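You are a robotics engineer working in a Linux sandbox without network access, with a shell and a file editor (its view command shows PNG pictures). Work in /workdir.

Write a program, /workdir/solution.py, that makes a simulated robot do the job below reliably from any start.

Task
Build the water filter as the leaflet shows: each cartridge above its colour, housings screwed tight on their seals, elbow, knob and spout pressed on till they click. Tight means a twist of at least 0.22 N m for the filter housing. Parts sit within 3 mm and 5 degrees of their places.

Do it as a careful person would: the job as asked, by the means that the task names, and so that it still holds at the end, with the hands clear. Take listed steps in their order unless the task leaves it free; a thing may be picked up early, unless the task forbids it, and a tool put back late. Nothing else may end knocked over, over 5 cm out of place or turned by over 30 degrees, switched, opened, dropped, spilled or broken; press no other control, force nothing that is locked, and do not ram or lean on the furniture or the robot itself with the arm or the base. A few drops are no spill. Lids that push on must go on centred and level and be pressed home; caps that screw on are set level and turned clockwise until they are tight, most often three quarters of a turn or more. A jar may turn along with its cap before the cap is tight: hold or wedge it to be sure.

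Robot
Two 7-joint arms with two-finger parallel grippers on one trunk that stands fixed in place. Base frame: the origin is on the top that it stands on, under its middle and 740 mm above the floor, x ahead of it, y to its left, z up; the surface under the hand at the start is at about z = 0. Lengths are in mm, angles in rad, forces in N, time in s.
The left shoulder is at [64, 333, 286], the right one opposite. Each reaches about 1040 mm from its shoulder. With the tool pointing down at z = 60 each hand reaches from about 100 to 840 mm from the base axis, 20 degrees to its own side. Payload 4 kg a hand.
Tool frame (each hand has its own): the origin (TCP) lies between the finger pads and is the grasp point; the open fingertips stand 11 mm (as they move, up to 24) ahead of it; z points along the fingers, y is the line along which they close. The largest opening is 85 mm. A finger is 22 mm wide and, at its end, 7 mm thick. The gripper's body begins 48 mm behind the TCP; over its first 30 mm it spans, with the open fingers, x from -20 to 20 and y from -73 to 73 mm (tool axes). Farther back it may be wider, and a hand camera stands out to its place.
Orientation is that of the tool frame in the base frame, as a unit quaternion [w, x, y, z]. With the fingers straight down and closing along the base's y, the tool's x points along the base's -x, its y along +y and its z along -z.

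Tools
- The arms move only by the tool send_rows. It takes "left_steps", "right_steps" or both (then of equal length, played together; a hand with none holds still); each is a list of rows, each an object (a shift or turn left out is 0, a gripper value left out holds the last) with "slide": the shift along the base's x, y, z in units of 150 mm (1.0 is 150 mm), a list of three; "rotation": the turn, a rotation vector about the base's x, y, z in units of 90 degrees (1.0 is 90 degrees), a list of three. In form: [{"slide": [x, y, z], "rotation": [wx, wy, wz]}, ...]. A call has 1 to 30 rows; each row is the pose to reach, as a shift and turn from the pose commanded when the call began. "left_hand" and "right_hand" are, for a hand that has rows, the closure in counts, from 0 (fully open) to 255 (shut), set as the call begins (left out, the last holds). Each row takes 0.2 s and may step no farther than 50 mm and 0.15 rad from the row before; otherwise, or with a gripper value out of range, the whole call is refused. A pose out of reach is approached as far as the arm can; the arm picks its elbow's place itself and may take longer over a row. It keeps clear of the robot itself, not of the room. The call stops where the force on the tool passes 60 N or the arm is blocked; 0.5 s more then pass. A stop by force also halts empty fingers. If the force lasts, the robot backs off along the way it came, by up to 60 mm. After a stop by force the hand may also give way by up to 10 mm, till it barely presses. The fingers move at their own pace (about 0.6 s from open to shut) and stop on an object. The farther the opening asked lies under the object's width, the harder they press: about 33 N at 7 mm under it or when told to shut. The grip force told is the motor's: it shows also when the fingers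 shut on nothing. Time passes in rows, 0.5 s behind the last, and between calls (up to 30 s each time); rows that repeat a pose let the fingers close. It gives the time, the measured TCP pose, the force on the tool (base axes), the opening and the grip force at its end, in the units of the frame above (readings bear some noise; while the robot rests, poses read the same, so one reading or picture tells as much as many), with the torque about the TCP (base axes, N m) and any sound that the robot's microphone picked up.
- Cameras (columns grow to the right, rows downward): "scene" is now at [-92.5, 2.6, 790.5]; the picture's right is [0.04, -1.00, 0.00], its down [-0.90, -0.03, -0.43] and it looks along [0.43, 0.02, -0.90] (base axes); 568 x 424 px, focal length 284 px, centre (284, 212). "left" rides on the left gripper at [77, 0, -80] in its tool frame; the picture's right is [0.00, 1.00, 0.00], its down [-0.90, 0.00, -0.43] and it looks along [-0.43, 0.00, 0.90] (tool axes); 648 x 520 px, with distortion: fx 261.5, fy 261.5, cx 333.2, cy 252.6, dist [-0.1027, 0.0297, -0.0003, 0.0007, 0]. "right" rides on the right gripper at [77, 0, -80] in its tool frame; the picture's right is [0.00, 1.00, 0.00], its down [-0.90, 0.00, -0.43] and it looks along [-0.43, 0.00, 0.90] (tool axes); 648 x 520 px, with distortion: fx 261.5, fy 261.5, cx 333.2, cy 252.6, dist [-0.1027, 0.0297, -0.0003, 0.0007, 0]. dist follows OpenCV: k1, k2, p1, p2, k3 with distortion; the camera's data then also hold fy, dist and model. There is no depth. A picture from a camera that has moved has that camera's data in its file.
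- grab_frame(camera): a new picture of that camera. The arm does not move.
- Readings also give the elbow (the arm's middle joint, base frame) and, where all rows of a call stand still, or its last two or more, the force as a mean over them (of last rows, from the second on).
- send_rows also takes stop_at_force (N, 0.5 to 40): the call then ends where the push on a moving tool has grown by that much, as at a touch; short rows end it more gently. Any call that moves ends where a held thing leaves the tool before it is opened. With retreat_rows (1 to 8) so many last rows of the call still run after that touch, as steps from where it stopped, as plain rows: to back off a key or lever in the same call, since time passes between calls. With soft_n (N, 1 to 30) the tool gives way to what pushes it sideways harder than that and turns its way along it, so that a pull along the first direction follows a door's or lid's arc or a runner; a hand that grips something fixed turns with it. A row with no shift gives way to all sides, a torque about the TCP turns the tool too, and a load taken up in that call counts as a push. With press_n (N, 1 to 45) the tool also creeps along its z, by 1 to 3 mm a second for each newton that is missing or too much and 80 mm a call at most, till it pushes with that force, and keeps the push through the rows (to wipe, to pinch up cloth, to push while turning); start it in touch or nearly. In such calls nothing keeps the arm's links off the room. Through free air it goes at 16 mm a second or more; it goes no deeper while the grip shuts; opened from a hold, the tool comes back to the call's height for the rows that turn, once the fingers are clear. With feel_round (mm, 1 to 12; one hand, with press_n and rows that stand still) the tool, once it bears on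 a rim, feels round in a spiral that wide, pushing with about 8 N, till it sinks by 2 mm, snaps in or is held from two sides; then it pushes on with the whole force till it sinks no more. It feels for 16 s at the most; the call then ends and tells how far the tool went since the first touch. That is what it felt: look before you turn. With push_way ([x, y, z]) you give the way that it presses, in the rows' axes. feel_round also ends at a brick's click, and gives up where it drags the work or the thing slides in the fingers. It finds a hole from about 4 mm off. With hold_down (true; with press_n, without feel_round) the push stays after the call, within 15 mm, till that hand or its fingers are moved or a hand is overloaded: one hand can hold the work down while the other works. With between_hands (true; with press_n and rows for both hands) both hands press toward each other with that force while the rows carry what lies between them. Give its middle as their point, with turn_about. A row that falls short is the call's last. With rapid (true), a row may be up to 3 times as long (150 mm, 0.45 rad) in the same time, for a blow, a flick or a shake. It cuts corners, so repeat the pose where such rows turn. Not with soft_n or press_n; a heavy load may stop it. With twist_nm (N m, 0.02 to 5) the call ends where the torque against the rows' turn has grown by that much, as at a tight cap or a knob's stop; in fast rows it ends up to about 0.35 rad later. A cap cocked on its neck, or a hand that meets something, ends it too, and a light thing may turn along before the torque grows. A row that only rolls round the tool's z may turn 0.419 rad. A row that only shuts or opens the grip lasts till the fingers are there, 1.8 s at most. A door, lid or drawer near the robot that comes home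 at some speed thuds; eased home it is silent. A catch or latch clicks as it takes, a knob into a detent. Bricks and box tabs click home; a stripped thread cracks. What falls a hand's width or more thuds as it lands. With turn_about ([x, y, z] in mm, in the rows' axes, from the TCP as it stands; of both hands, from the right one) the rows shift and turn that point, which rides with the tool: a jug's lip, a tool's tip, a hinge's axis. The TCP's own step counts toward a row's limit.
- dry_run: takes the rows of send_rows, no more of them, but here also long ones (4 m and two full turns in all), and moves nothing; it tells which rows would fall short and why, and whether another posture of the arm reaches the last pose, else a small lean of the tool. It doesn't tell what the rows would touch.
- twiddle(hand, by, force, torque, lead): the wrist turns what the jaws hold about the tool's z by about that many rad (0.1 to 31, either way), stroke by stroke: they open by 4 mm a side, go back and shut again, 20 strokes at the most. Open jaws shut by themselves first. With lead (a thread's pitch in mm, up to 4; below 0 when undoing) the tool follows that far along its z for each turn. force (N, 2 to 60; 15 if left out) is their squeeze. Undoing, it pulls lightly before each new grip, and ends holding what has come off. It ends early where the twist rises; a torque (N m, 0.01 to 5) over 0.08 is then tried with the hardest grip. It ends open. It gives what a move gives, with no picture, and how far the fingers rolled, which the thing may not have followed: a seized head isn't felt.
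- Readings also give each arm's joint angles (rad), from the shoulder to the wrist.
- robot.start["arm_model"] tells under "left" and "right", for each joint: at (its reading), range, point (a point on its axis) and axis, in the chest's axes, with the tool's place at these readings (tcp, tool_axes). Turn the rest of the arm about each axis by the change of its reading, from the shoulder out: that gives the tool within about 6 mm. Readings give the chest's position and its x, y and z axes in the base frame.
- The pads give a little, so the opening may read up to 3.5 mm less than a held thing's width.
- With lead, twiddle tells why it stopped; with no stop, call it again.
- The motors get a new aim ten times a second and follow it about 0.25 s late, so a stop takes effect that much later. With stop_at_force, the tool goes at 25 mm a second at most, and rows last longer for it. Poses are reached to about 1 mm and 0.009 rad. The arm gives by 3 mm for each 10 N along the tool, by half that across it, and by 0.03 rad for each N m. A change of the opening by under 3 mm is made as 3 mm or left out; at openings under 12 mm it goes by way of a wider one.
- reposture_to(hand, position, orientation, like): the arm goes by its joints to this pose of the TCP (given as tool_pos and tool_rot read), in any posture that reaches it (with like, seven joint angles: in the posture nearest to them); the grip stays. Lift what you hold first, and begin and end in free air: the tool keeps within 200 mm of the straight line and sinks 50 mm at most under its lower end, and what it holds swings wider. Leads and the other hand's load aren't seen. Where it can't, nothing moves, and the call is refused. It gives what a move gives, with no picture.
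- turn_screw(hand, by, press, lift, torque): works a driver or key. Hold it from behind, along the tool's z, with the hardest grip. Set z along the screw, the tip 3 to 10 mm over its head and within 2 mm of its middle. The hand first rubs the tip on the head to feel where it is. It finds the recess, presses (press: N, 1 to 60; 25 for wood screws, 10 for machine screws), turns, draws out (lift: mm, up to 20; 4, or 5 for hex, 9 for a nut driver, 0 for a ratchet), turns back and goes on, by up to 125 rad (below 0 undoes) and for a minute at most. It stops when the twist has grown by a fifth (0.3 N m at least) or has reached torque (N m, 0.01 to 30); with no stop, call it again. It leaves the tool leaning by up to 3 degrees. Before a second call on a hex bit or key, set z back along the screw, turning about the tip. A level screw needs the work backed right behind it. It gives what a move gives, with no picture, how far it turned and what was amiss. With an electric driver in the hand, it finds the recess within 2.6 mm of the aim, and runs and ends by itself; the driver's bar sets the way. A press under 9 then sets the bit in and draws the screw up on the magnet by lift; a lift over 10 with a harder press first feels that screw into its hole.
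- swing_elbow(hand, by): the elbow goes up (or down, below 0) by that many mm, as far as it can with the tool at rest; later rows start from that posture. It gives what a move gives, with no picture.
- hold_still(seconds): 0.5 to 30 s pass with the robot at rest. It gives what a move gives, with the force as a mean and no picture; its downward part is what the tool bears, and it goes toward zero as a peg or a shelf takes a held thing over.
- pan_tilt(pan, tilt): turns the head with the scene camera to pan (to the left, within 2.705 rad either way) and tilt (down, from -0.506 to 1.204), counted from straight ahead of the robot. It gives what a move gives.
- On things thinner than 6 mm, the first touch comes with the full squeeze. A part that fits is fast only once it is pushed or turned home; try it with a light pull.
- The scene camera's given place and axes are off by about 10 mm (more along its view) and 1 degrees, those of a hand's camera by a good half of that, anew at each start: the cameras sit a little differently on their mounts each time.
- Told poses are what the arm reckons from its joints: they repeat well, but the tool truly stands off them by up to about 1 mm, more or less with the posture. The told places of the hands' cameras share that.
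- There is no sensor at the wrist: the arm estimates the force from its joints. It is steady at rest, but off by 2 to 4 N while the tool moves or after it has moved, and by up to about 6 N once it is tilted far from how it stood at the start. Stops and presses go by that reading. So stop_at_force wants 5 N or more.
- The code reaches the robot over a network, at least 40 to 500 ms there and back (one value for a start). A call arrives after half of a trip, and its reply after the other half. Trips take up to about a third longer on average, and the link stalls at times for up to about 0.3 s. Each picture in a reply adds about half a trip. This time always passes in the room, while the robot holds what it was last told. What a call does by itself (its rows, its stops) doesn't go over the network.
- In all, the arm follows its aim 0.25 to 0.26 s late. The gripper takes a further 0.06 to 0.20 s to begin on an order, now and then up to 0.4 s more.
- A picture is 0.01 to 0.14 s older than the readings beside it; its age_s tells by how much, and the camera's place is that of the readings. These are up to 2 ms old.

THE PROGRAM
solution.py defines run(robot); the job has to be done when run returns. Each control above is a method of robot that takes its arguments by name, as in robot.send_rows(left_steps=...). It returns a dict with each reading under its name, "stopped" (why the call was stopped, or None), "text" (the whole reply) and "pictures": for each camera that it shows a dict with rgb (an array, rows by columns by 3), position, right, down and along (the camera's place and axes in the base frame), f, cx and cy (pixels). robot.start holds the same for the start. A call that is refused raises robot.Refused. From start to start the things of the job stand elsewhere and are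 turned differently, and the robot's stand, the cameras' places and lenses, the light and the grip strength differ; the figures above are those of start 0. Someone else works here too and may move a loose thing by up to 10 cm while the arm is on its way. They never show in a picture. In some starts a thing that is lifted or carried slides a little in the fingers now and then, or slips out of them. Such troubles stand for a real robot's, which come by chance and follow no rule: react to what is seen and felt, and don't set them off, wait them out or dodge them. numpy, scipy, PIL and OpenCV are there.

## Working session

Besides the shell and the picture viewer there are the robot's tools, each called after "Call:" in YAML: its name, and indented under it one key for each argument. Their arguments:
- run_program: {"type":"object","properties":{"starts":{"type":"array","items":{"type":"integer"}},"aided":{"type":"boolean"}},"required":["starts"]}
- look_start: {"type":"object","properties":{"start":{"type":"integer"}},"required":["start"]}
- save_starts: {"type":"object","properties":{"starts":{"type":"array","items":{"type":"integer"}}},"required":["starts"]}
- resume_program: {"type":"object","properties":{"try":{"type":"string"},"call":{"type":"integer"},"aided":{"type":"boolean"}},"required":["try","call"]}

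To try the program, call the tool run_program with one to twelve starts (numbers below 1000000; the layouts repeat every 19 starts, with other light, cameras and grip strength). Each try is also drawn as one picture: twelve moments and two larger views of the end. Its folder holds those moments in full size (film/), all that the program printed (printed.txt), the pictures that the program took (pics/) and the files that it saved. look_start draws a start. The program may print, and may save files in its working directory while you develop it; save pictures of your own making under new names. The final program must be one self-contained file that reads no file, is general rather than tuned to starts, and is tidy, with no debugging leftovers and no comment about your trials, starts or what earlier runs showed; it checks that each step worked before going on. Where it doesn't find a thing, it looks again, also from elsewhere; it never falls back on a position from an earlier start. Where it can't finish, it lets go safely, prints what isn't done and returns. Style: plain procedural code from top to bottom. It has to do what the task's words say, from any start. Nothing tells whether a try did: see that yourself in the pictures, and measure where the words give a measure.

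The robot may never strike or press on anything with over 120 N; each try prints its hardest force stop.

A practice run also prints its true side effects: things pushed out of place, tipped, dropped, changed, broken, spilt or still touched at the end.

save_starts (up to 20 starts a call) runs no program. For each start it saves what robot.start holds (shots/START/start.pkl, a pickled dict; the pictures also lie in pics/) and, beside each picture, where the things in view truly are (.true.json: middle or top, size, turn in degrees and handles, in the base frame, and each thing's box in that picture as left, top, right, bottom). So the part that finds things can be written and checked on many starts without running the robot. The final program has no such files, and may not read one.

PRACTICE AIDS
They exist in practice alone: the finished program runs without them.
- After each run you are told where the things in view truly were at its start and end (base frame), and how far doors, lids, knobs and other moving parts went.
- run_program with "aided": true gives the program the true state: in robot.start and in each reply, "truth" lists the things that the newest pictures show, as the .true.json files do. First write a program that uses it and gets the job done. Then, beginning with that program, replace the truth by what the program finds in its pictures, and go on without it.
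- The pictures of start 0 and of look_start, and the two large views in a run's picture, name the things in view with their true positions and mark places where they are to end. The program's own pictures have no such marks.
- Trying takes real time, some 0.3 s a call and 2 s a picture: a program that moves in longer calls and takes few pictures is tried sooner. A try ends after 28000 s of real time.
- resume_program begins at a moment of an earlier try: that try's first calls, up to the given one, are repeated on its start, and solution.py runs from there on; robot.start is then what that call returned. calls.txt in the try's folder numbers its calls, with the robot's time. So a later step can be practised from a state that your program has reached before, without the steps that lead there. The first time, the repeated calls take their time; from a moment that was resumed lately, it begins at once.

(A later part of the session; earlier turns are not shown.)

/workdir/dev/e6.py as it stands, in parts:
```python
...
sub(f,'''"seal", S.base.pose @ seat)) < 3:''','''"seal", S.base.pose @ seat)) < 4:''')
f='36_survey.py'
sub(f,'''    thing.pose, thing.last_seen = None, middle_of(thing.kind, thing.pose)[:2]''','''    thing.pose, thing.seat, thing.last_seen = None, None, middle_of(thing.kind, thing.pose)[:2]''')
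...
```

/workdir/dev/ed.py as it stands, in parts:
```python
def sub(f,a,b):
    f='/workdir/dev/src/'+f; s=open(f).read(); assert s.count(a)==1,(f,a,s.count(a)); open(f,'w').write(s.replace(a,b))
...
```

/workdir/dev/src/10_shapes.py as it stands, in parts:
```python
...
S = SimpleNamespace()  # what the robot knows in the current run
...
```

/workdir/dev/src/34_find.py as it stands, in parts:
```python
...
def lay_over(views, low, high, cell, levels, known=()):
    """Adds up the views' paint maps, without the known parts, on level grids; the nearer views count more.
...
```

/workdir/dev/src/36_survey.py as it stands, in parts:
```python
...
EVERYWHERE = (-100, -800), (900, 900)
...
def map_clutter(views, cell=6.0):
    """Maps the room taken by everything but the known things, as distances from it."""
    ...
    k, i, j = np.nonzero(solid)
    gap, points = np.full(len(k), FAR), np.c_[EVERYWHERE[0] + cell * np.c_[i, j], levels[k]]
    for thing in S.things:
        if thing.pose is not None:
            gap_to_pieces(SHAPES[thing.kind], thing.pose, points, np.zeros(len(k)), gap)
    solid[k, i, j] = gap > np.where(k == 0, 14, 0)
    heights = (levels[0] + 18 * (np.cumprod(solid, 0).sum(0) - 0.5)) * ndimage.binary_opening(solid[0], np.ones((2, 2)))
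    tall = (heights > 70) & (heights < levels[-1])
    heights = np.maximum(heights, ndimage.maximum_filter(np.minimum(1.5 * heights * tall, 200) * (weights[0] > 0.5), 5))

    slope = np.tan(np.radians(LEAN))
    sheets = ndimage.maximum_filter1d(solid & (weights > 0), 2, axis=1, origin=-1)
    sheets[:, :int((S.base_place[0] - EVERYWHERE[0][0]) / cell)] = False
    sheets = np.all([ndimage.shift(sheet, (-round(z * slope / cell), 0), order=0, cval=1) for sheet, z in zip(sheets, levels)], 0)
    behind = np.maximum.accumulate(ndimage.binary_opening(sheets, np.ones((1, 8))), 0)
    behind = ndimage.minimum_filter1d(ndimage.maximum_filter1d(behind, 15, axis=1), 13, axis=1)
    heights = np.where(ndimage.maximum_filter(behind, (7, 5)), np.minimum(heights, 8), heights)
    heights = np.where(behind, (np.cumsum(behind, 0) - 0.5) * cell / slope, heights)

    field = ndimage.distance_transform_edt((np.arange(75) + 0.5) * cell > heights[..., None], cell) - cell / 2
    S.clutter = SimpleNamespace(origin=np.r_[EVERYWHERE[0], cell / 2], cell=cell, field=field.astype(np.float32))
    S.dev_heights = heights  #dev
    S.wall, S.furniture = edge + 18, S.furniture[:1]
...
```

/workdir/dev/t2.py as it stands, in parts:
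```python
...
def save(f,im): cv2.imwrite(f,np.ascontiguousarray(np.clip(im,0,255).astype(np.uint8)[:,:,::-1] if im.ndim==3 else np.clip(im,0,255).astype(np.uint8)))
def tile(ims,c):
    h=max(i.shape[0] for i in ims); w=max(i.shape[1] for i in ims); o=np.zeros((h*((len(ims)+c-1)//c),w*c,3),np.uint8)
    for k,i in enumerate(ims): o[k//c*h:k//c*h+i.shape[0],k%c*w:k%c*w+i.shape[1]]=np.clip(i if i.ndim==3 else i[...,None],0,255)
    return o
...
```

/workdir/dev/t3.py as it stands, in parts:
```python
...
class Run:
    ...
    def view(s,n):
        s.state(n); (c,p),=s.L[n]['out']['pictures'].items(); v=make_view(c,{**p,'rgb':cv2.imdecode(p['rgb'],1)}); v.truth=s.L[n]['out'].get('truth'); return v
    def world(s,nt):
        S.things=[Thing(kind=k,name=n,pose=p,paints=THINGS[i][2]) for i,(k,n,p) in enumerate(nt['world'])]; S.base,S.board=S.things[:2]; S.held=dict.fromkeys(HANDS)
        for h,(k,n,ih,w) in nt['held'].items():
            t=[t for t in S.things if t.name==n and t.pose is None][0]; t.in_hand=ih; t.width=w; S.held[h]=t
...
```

```bash
cd /workdir/dev; cat > g2.py <<'E'
exec(open('t3.py').read())
ims=[]
for name in sys.argv[1:]:
    r=Run(name); nt=[x for x in r.notes if x['text']=='found'][-1]; r.world(nt)
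    V=[r.view(i) for i in r.pics if i<=nt['pic']]; V=[v for v in V if v.camera!='scene']
    levels=np.arange(3,60,18.); cell=6.
    sums,weights=lay_over(V,*EVERYWHERE,cell,levels,[t for t in S.things if t.pose is not None])
    m=sums[...,0]/(weights+.01)
    j0=int((S.base_place[1]-600+800)/6); sl=np.s_[20:135,j0:j0+175]
    row=[np.dstack([m[k]*255*(weights[k]>1),m[k]*255,m[k]*255*(m[k]>.8)])[sl] for k in range(len(levels))]
    row.append(np.dstack([r.heights*2]*3)[sl])
    ims+=[cv2.resize(i[::-1,::-1].astype(np.float32),None,fx=2,fy=2,interpolation=cv2.INTER_NEAREST) for i in row]
save('/tmp/a.png',tile(ims,5))
E
python g2.py 050_start61 050_start62 050_start16 050_start14
```

```text
(no output)
```

View /tmp/a.png

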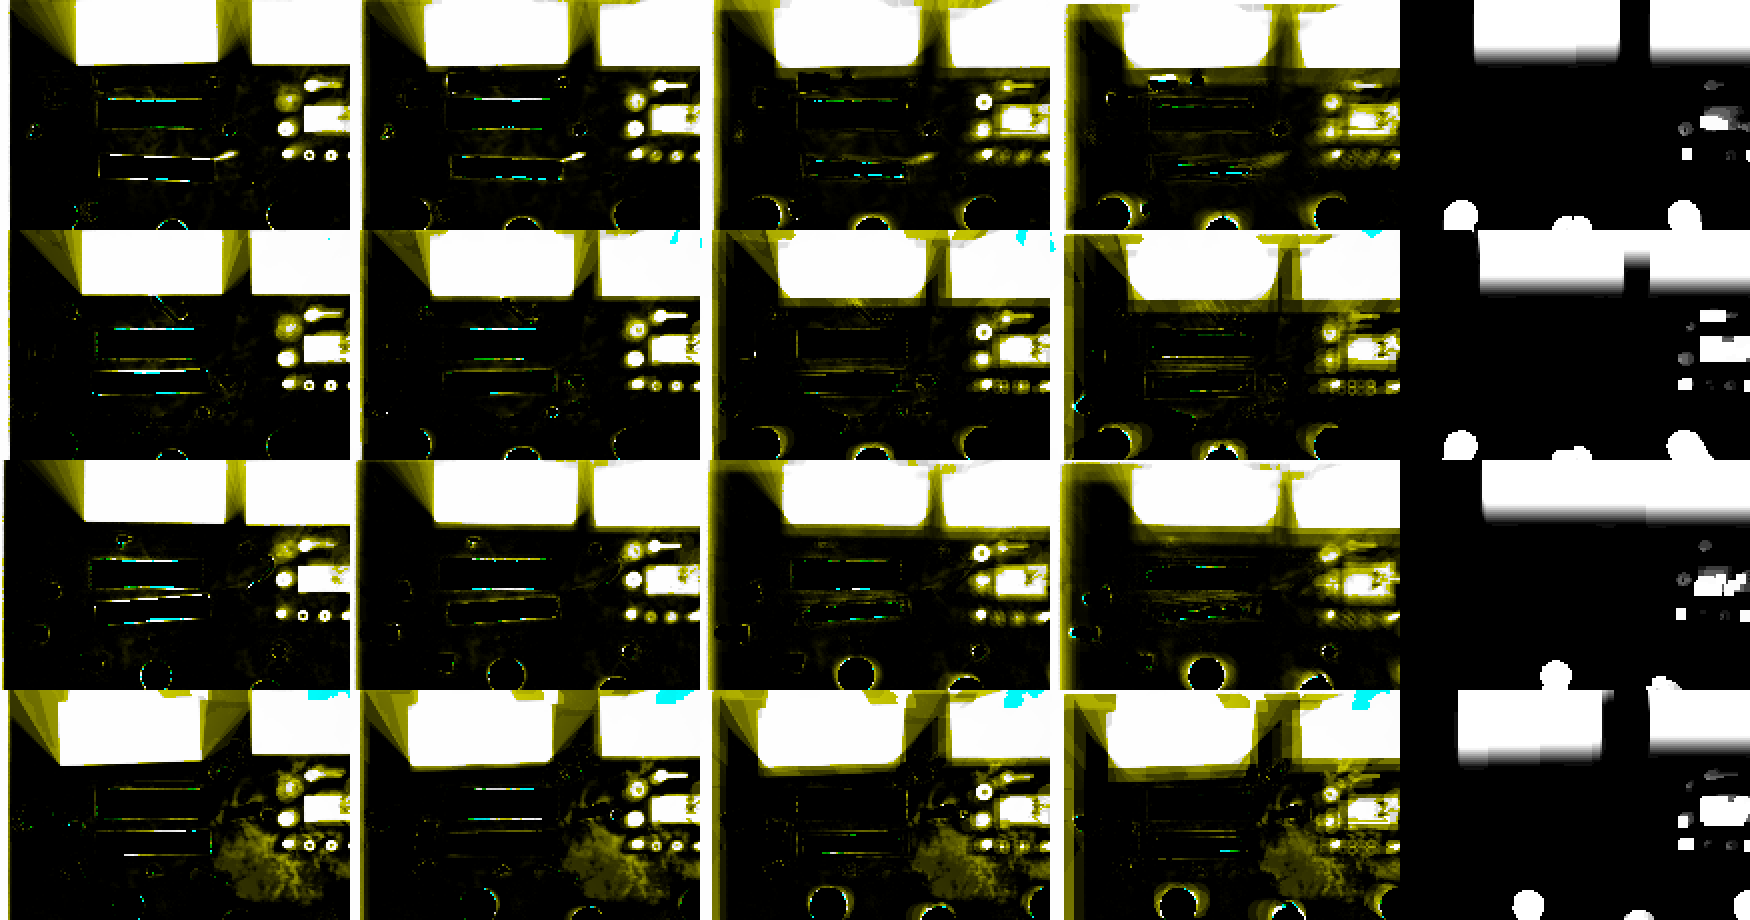

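```bash
cd /workdir/dev; cat > /tmp/e.py <<'E'
from ed import *
sub('36_survey','''    heights = np.maximum(heights, ndimage.maximum_filter(np.minimum(1.5 * heights * tall, 200) * (weights[0] > 0.5), 5))
''','''    heights = np.maximum(heights, ndimage.maximum_filter(np.minimum(1.5 * heights * tall, 200) * (weights[0] > 0.5), 5))
    known = [thing for thing in S.things if thing.pose is not None]
    for z, top, weight in zip(levels, *lay_over(views, *EVERYWHERE, cell, levels[:3], known)):  # chrome shows only its top
        top = ndimage.binary_opening((top[..., 0] > 0.75 * weight) & (weight > 1), np.ones((2, 2)))
        top[:, int((edge - EVERYWHERE[0][1]) / cell) - 2:] = False
        heights = np.maximum(heights, (z + 9) * ndimage.binary_dilation(top))
''')
E
cat ed.py; PYTHONPATH=. python /tmp/e.py
cat > g3.py <<'E'
exec(open('t3.py').read())
ims=[]
for name in sys.argv[1:]:
    r=Run(name); nt=[x for x in r.notes if x['text']=='found'][-1]; r.world(nt)
    V=[r.view(i) for i in r.pics if i<=nt['pic']]; V=[v for v in V if v.camera!='scene']; S.furniture=[None]
    map_clutter(V); H=S.dev_heights
    j0=int((S.base_place[1]-600+800)/6); sl=np.s_[20:135,j0:j0+175]
    im=np.dstack([H*3,r.heights*3,r.heights*3])[sl]
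    ims.append(cv2.resize(im[::-1,::-1].astype(np.float32),None,fx=2,fy=2,interpolation=cv2.INTER_NEAREST))
save('/tmp/a.png',tile(ims,5))
E
cat t1.py | head -20; time python g3.py 050_start{61,62,16,14,12,15,58,63,64,65,74,75} 048_start{0,2,3,9,10,11,13}
```

```text
def sub(f,a,b):
    f='/workdir/dev/src/'+f; s=open(f).read(); assert s.count(a)==1,(f,a,s.count(a)); open(f,'w').write(s.replace(a,b))
def between(f,a,b,new):
    f='/workdir/dev/src/'+f; s=open(f).read(); assert s.count(a)==1,(f,a,s.count(a)); i=s.index(a); j=s.index(b,i+1) if b else len(s); open(f,'w').write(s[:i]+new+s[j:])
import glob,pickle,time,json,sys
src=''.join(open(f).read() for f in sorted(glob.glob('/workdir/dev/src/*.py')))+open('/workdir/dev/aid.py').read()
exec(src)
class R: pass
def load(n):
    r=R(); r.start=pickle.load(open(f'/workdir/shots/{n}/start.pkl','rb'))
    tr={}
    for c in ('scene','left','right'):
        for t in json.load(open(f'/workdir/shots/{n}/pics/000_{c}.true.json'))['things']: tr[(t['name'],tuple(t['centre']))]=t
    r.start['truth']=list(tr.values()); boot(r); truth_world(r); return rTraceback (most recent call last):
  File "/tmp/e.py", line 2, in <module>
    sub('36_survey','''    heights = np.maximum(heights, ndimage.maximum_filter(np.minimum(1.5 * heights * tall, 200) * (weights[0] > 0.5), 5))
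    ~~~^^^^^^^^^^^^^^^^^^^^^^^^^^^^^^^^^^^^^^^^^^^^^^^^^^^^^^^^^^^^^^^^^^^^^^^^^^^^^^^^^^^^^^^^^^^^^^^^^^^^^^^^^^^^^^^^^^^^^^^^^^^^^^^^^^^^^^^^
    ''','''    heights = np.maximum(heights, ndimage.maximum_filter(np.minimum(1.5 * heights * tall, 200) * (weights[0] > 0.5), 5))
    ^^^^^^^^^^^^^^^^^^^^^^^^^^^^^^^^^^^^^^^^^^^^^^^^^^^^^^^^^^^^^^^^^^^^^^^^^^^^^^^^^^^^^^^^^^^^^^^^^^^^^^^^^^^^^^^^^^^^^^^^^^^^^^^
    ...<4 lines>...
            heights = np.maximum(heights, (z + 9) * ndimage.binary_dilation(top))
            ^^^^^^^^^^^^^^^^^^^^^^^^^^^^^^^^^^^^^^^^^^^^^^^^^^^^^^^^^^^^^^^^^^^^^
    ''')
    ^^^^
  File "/workdir/dev/ed.py", line 2, in sub
    f='/workdir/dev/src/'+f; s=open(f).read(); assert s.count(a)==1,(f,a,s.count(a)); open(f,'w').write(s.replace(a,b))
                               ~~~~^^^
FileNotFoundError: [Errno 2] No such file or directory: '/workdir/dev/src/36_survey'

real	3m47.092s
user	3m16.257s
sys	0m30.530s
```

View /tmp/a.png

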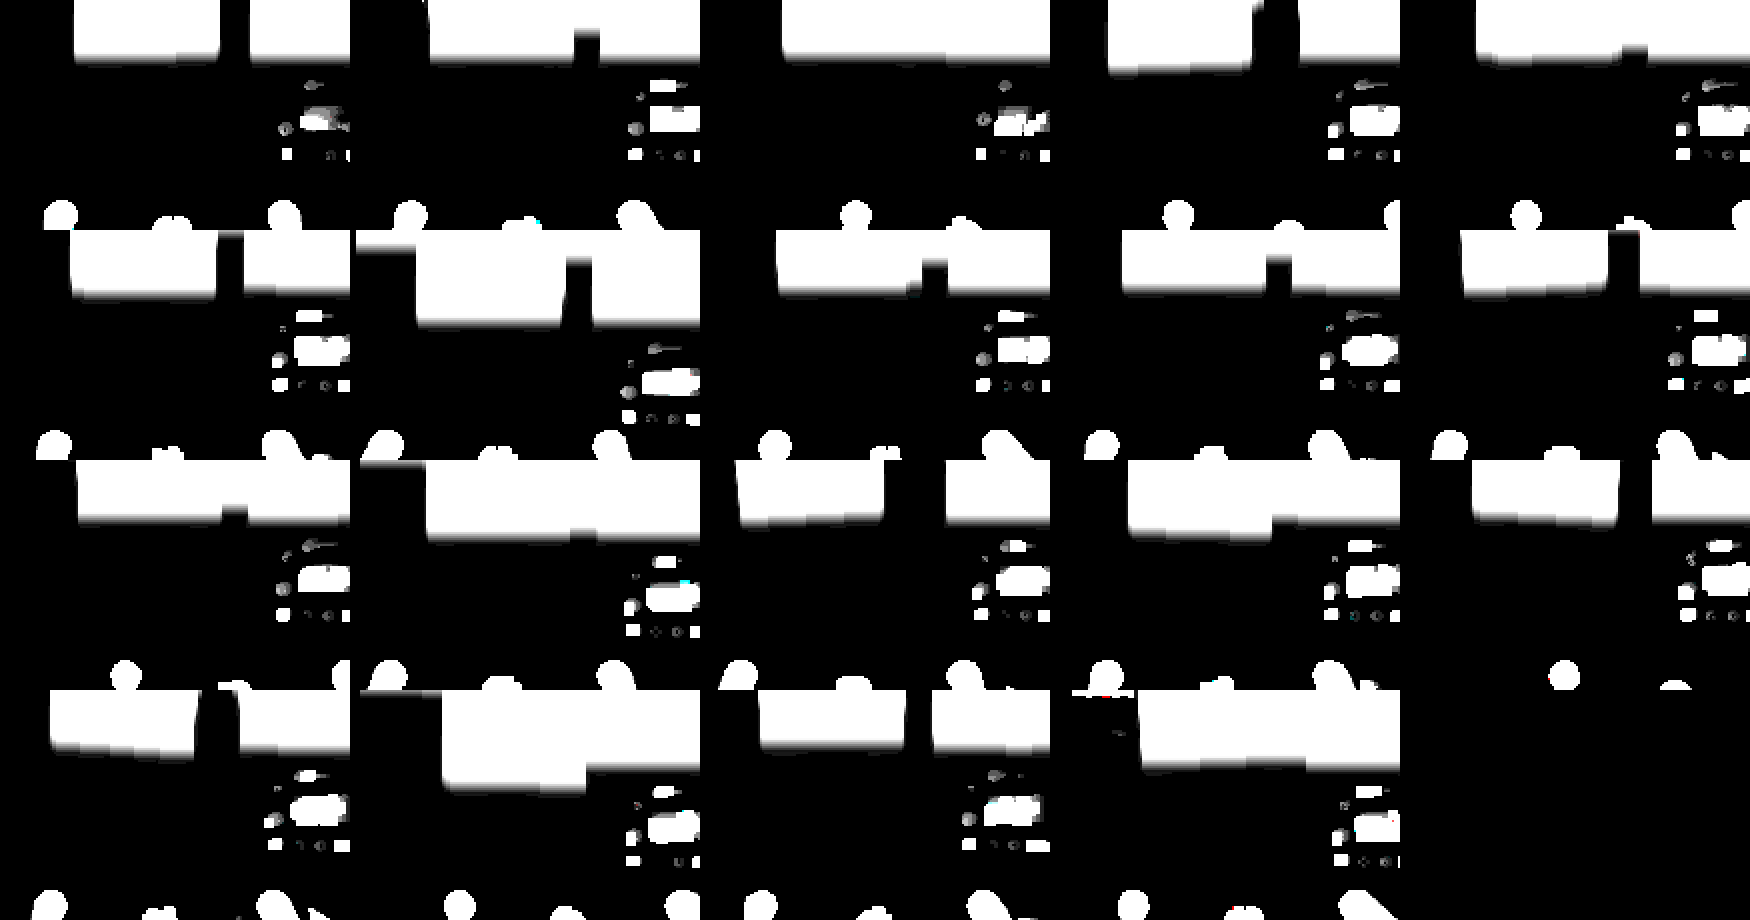

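```bash
cd /workdir/dev; sed -i "s/'36_survey'/'36_survey.py'/" /tmp/e.py; PYTHONPATH=. python /tmp/e.py && time python g3.py 050_start{61,62,16,14,12,15,58,63,64,65,74,75} 048_start{0,2,3,9,10,11,13}
```

```text
real	4m29.514s
user	3m53.296s
sys	0m35.345s
```

View /tmp/a.png

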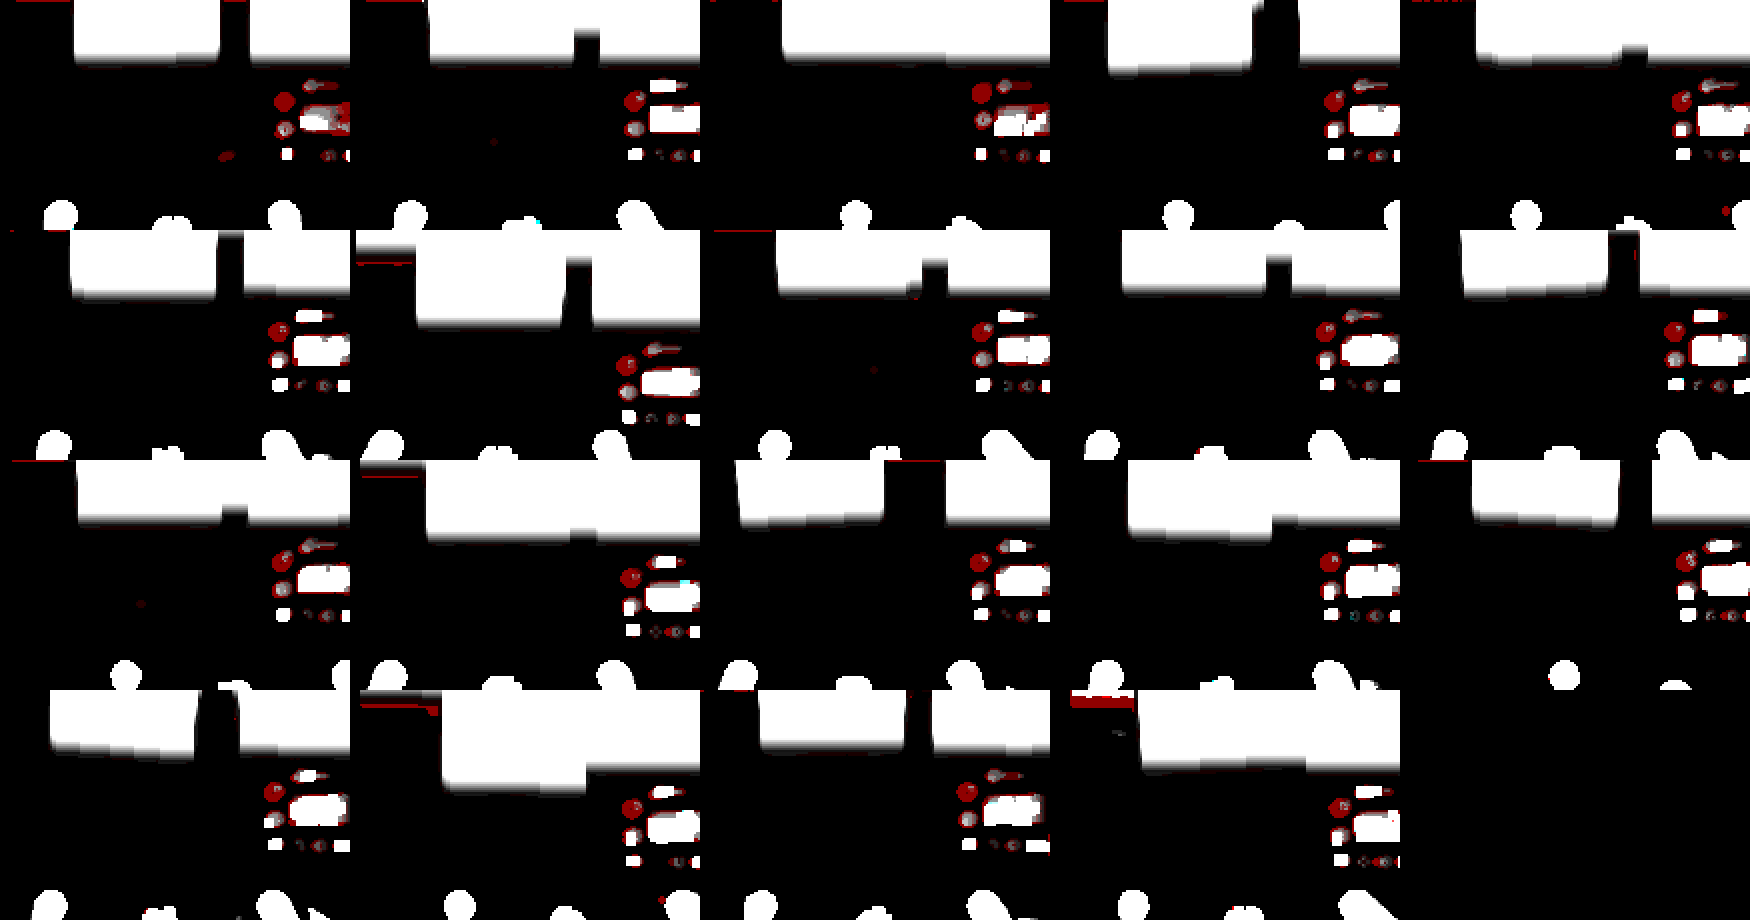

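```bash
cd /workdir/dev; cat > /tmp/e.py <<'E'
from ed import *
sub('36_survey.py','zip(levels, *lay_over(views, *EVERYWHERE, cell, levels[:3], known))','zip(levels[1:], *lay_over(views, *EVERYWHERE, cell, levels[1:3], known))')
E
PYTHONPATH=. python /tmp/e.py; ./mk.sh; cp -r src src_052; (python a3.py 0 1 2 3 4 5 6 7 8 9 > /tmp/o1.txt 2>&1 & python a3.py 10 11 12 13 14 15 16 17 18 > /tmp/o2.txt 2>&1; wait); cat /tmp/o1.txt /tmp/o2.txt | cut -c1-330
```

```text
Still running in the background as job /tmp/bash_jobs.1000/49ca98687705 (pid 11880).
```

```bash
cat /tmp/o1.txt /tmp/o2.txt | cut -c1-330
```

```text
0 seal:r0(6) seal:r0(5) seal:r0(5) white:r0(1) black:r20(1) orang:r20(1) housi:l75(11)r0(1)[21s] housi:r90(17)l45(9)r0(1)[22s] housi:l90(17)r45(8)r0(1)[14s] knob:r0(1) elbow:r45(12)l0(1) spout:r45(5)
1 seal:r0(5) seal:r0(5) seal:l0(6) white:l0(1) black:r0(1) orang:r0(1) housi:r60(9)l0(1)[17s] housi:r60(10)l0(1)[9s] housi:r60(13)l0(1) knob:l20(2) elbow:r90(24)l45(12)r0(2)[33s] spout:r90(38)r60(19)r45(5)[72s]
2 seal:l0(6) seal:l0(5) seal:l0(5) white:l20(1) black:r0(1) orang:l0(1) housi:l75(10)l0(2)[19s] housi:l75(11)l0(2)[12s] housi:r120(20)l60(10)r0(2)[11s] knob:l0(2) elbow:r90(22)l45(13)l0(2)[29s] spout:r45(5)
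3 seal:l0(6) seal:l0(6) seal:l0(6) white:l0(1) black:l40(2) orang:l0(1) housi:l60(9)l0(1)[16s] housi:l90(17)l75(9)l0(2)[22s] housi:l105(17)r60(9)l0(1)[13s] knob:l32(3) elbow:l90(25)l30(12)l0(2)[28s] spout:l45(5)
4 seal:r0(5) seal:r0(5) seal:r0(5) white:l20(2) black:l0(1) orang:r0(1)[8s] housi:l45(8)r0(1)[17s] housi:l60(10)r0(1)[13s] housi:r75(12)l0(2) knob:l0(1) elbow:l30(11)l0(1)[11s] spout:r45(5)
10 seal:l0(6) seal:l0(6) seal:l0(5) white:l20(2) black:l0(1) orang:l0(1) housi:r45(9)l0(1)[13s] housi:l60(10)r0(1)[10s] housi:r75(10)r0(1) knob:r20(2) elbow:l90(25)r45(13)l0(3)[34s] spout:l45(8)
11 seal:l0(6) seal:r0(6) seal:r0(5) white:r0(1) black:r0(1) orang:r0(1) housi:l45(9)r0(1)[18s] housi:l60(10)r0(1)[17s] housi:r105(18)r35(9)r0(1)[17s] knob:l0(2) elbow:r45(12)l0(1)[9s] spout:r45(5)
12 seal:l0(6) seal:l0(5) seal:l0(5) white:l0(1) black:r0(2) orang:l0(1) housi:l35(8)l0(1)[13s] housi:l60(9)r0(2)[13s] housi:l90(17)l35(8)l0(1)[19s] knob:r20(2) elbow:l90(21)r45(12)l0(2)[37s] spout:l75(13)l45(5)[20s]
13 seal:l0(6) seal:l0(5) seal:l0(5) white:l0(1) black:l40(2) orang:l20(2) housi:l60(9)l0(2)[15s] housi:l75(10)l0(1) housi:r35(12)r0(1) knob:l0(1) elbow:l110(23)l30(18)r0(2)[54s] spout:r75(19)r45(6)[17s]
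14 seal:r0(6) seal:r0(5) seal:r0(5) white:l0(1) black:r0(1) orang:l0(1) housi:l60(9)l0(2)[20s] housi:l60(12)r0(2)[15s] housi:l120(19)r60(10)l0(1)[13s] knob:r20(2) elbow:l30(13)l0(2) spout:r45(7)
15 seal:r0(5) seal:r0(5) seal:r0(5) white:r0(1) black:r0(1) orang:l0(1) housi:r35(10)r0(1)[8s] housi:l60(10)r0(1) housi:l60(11)r0(1) knob:r0(1) elbow:l45(13)r0(2) spout:r90(16)r45(5)[14s]
```

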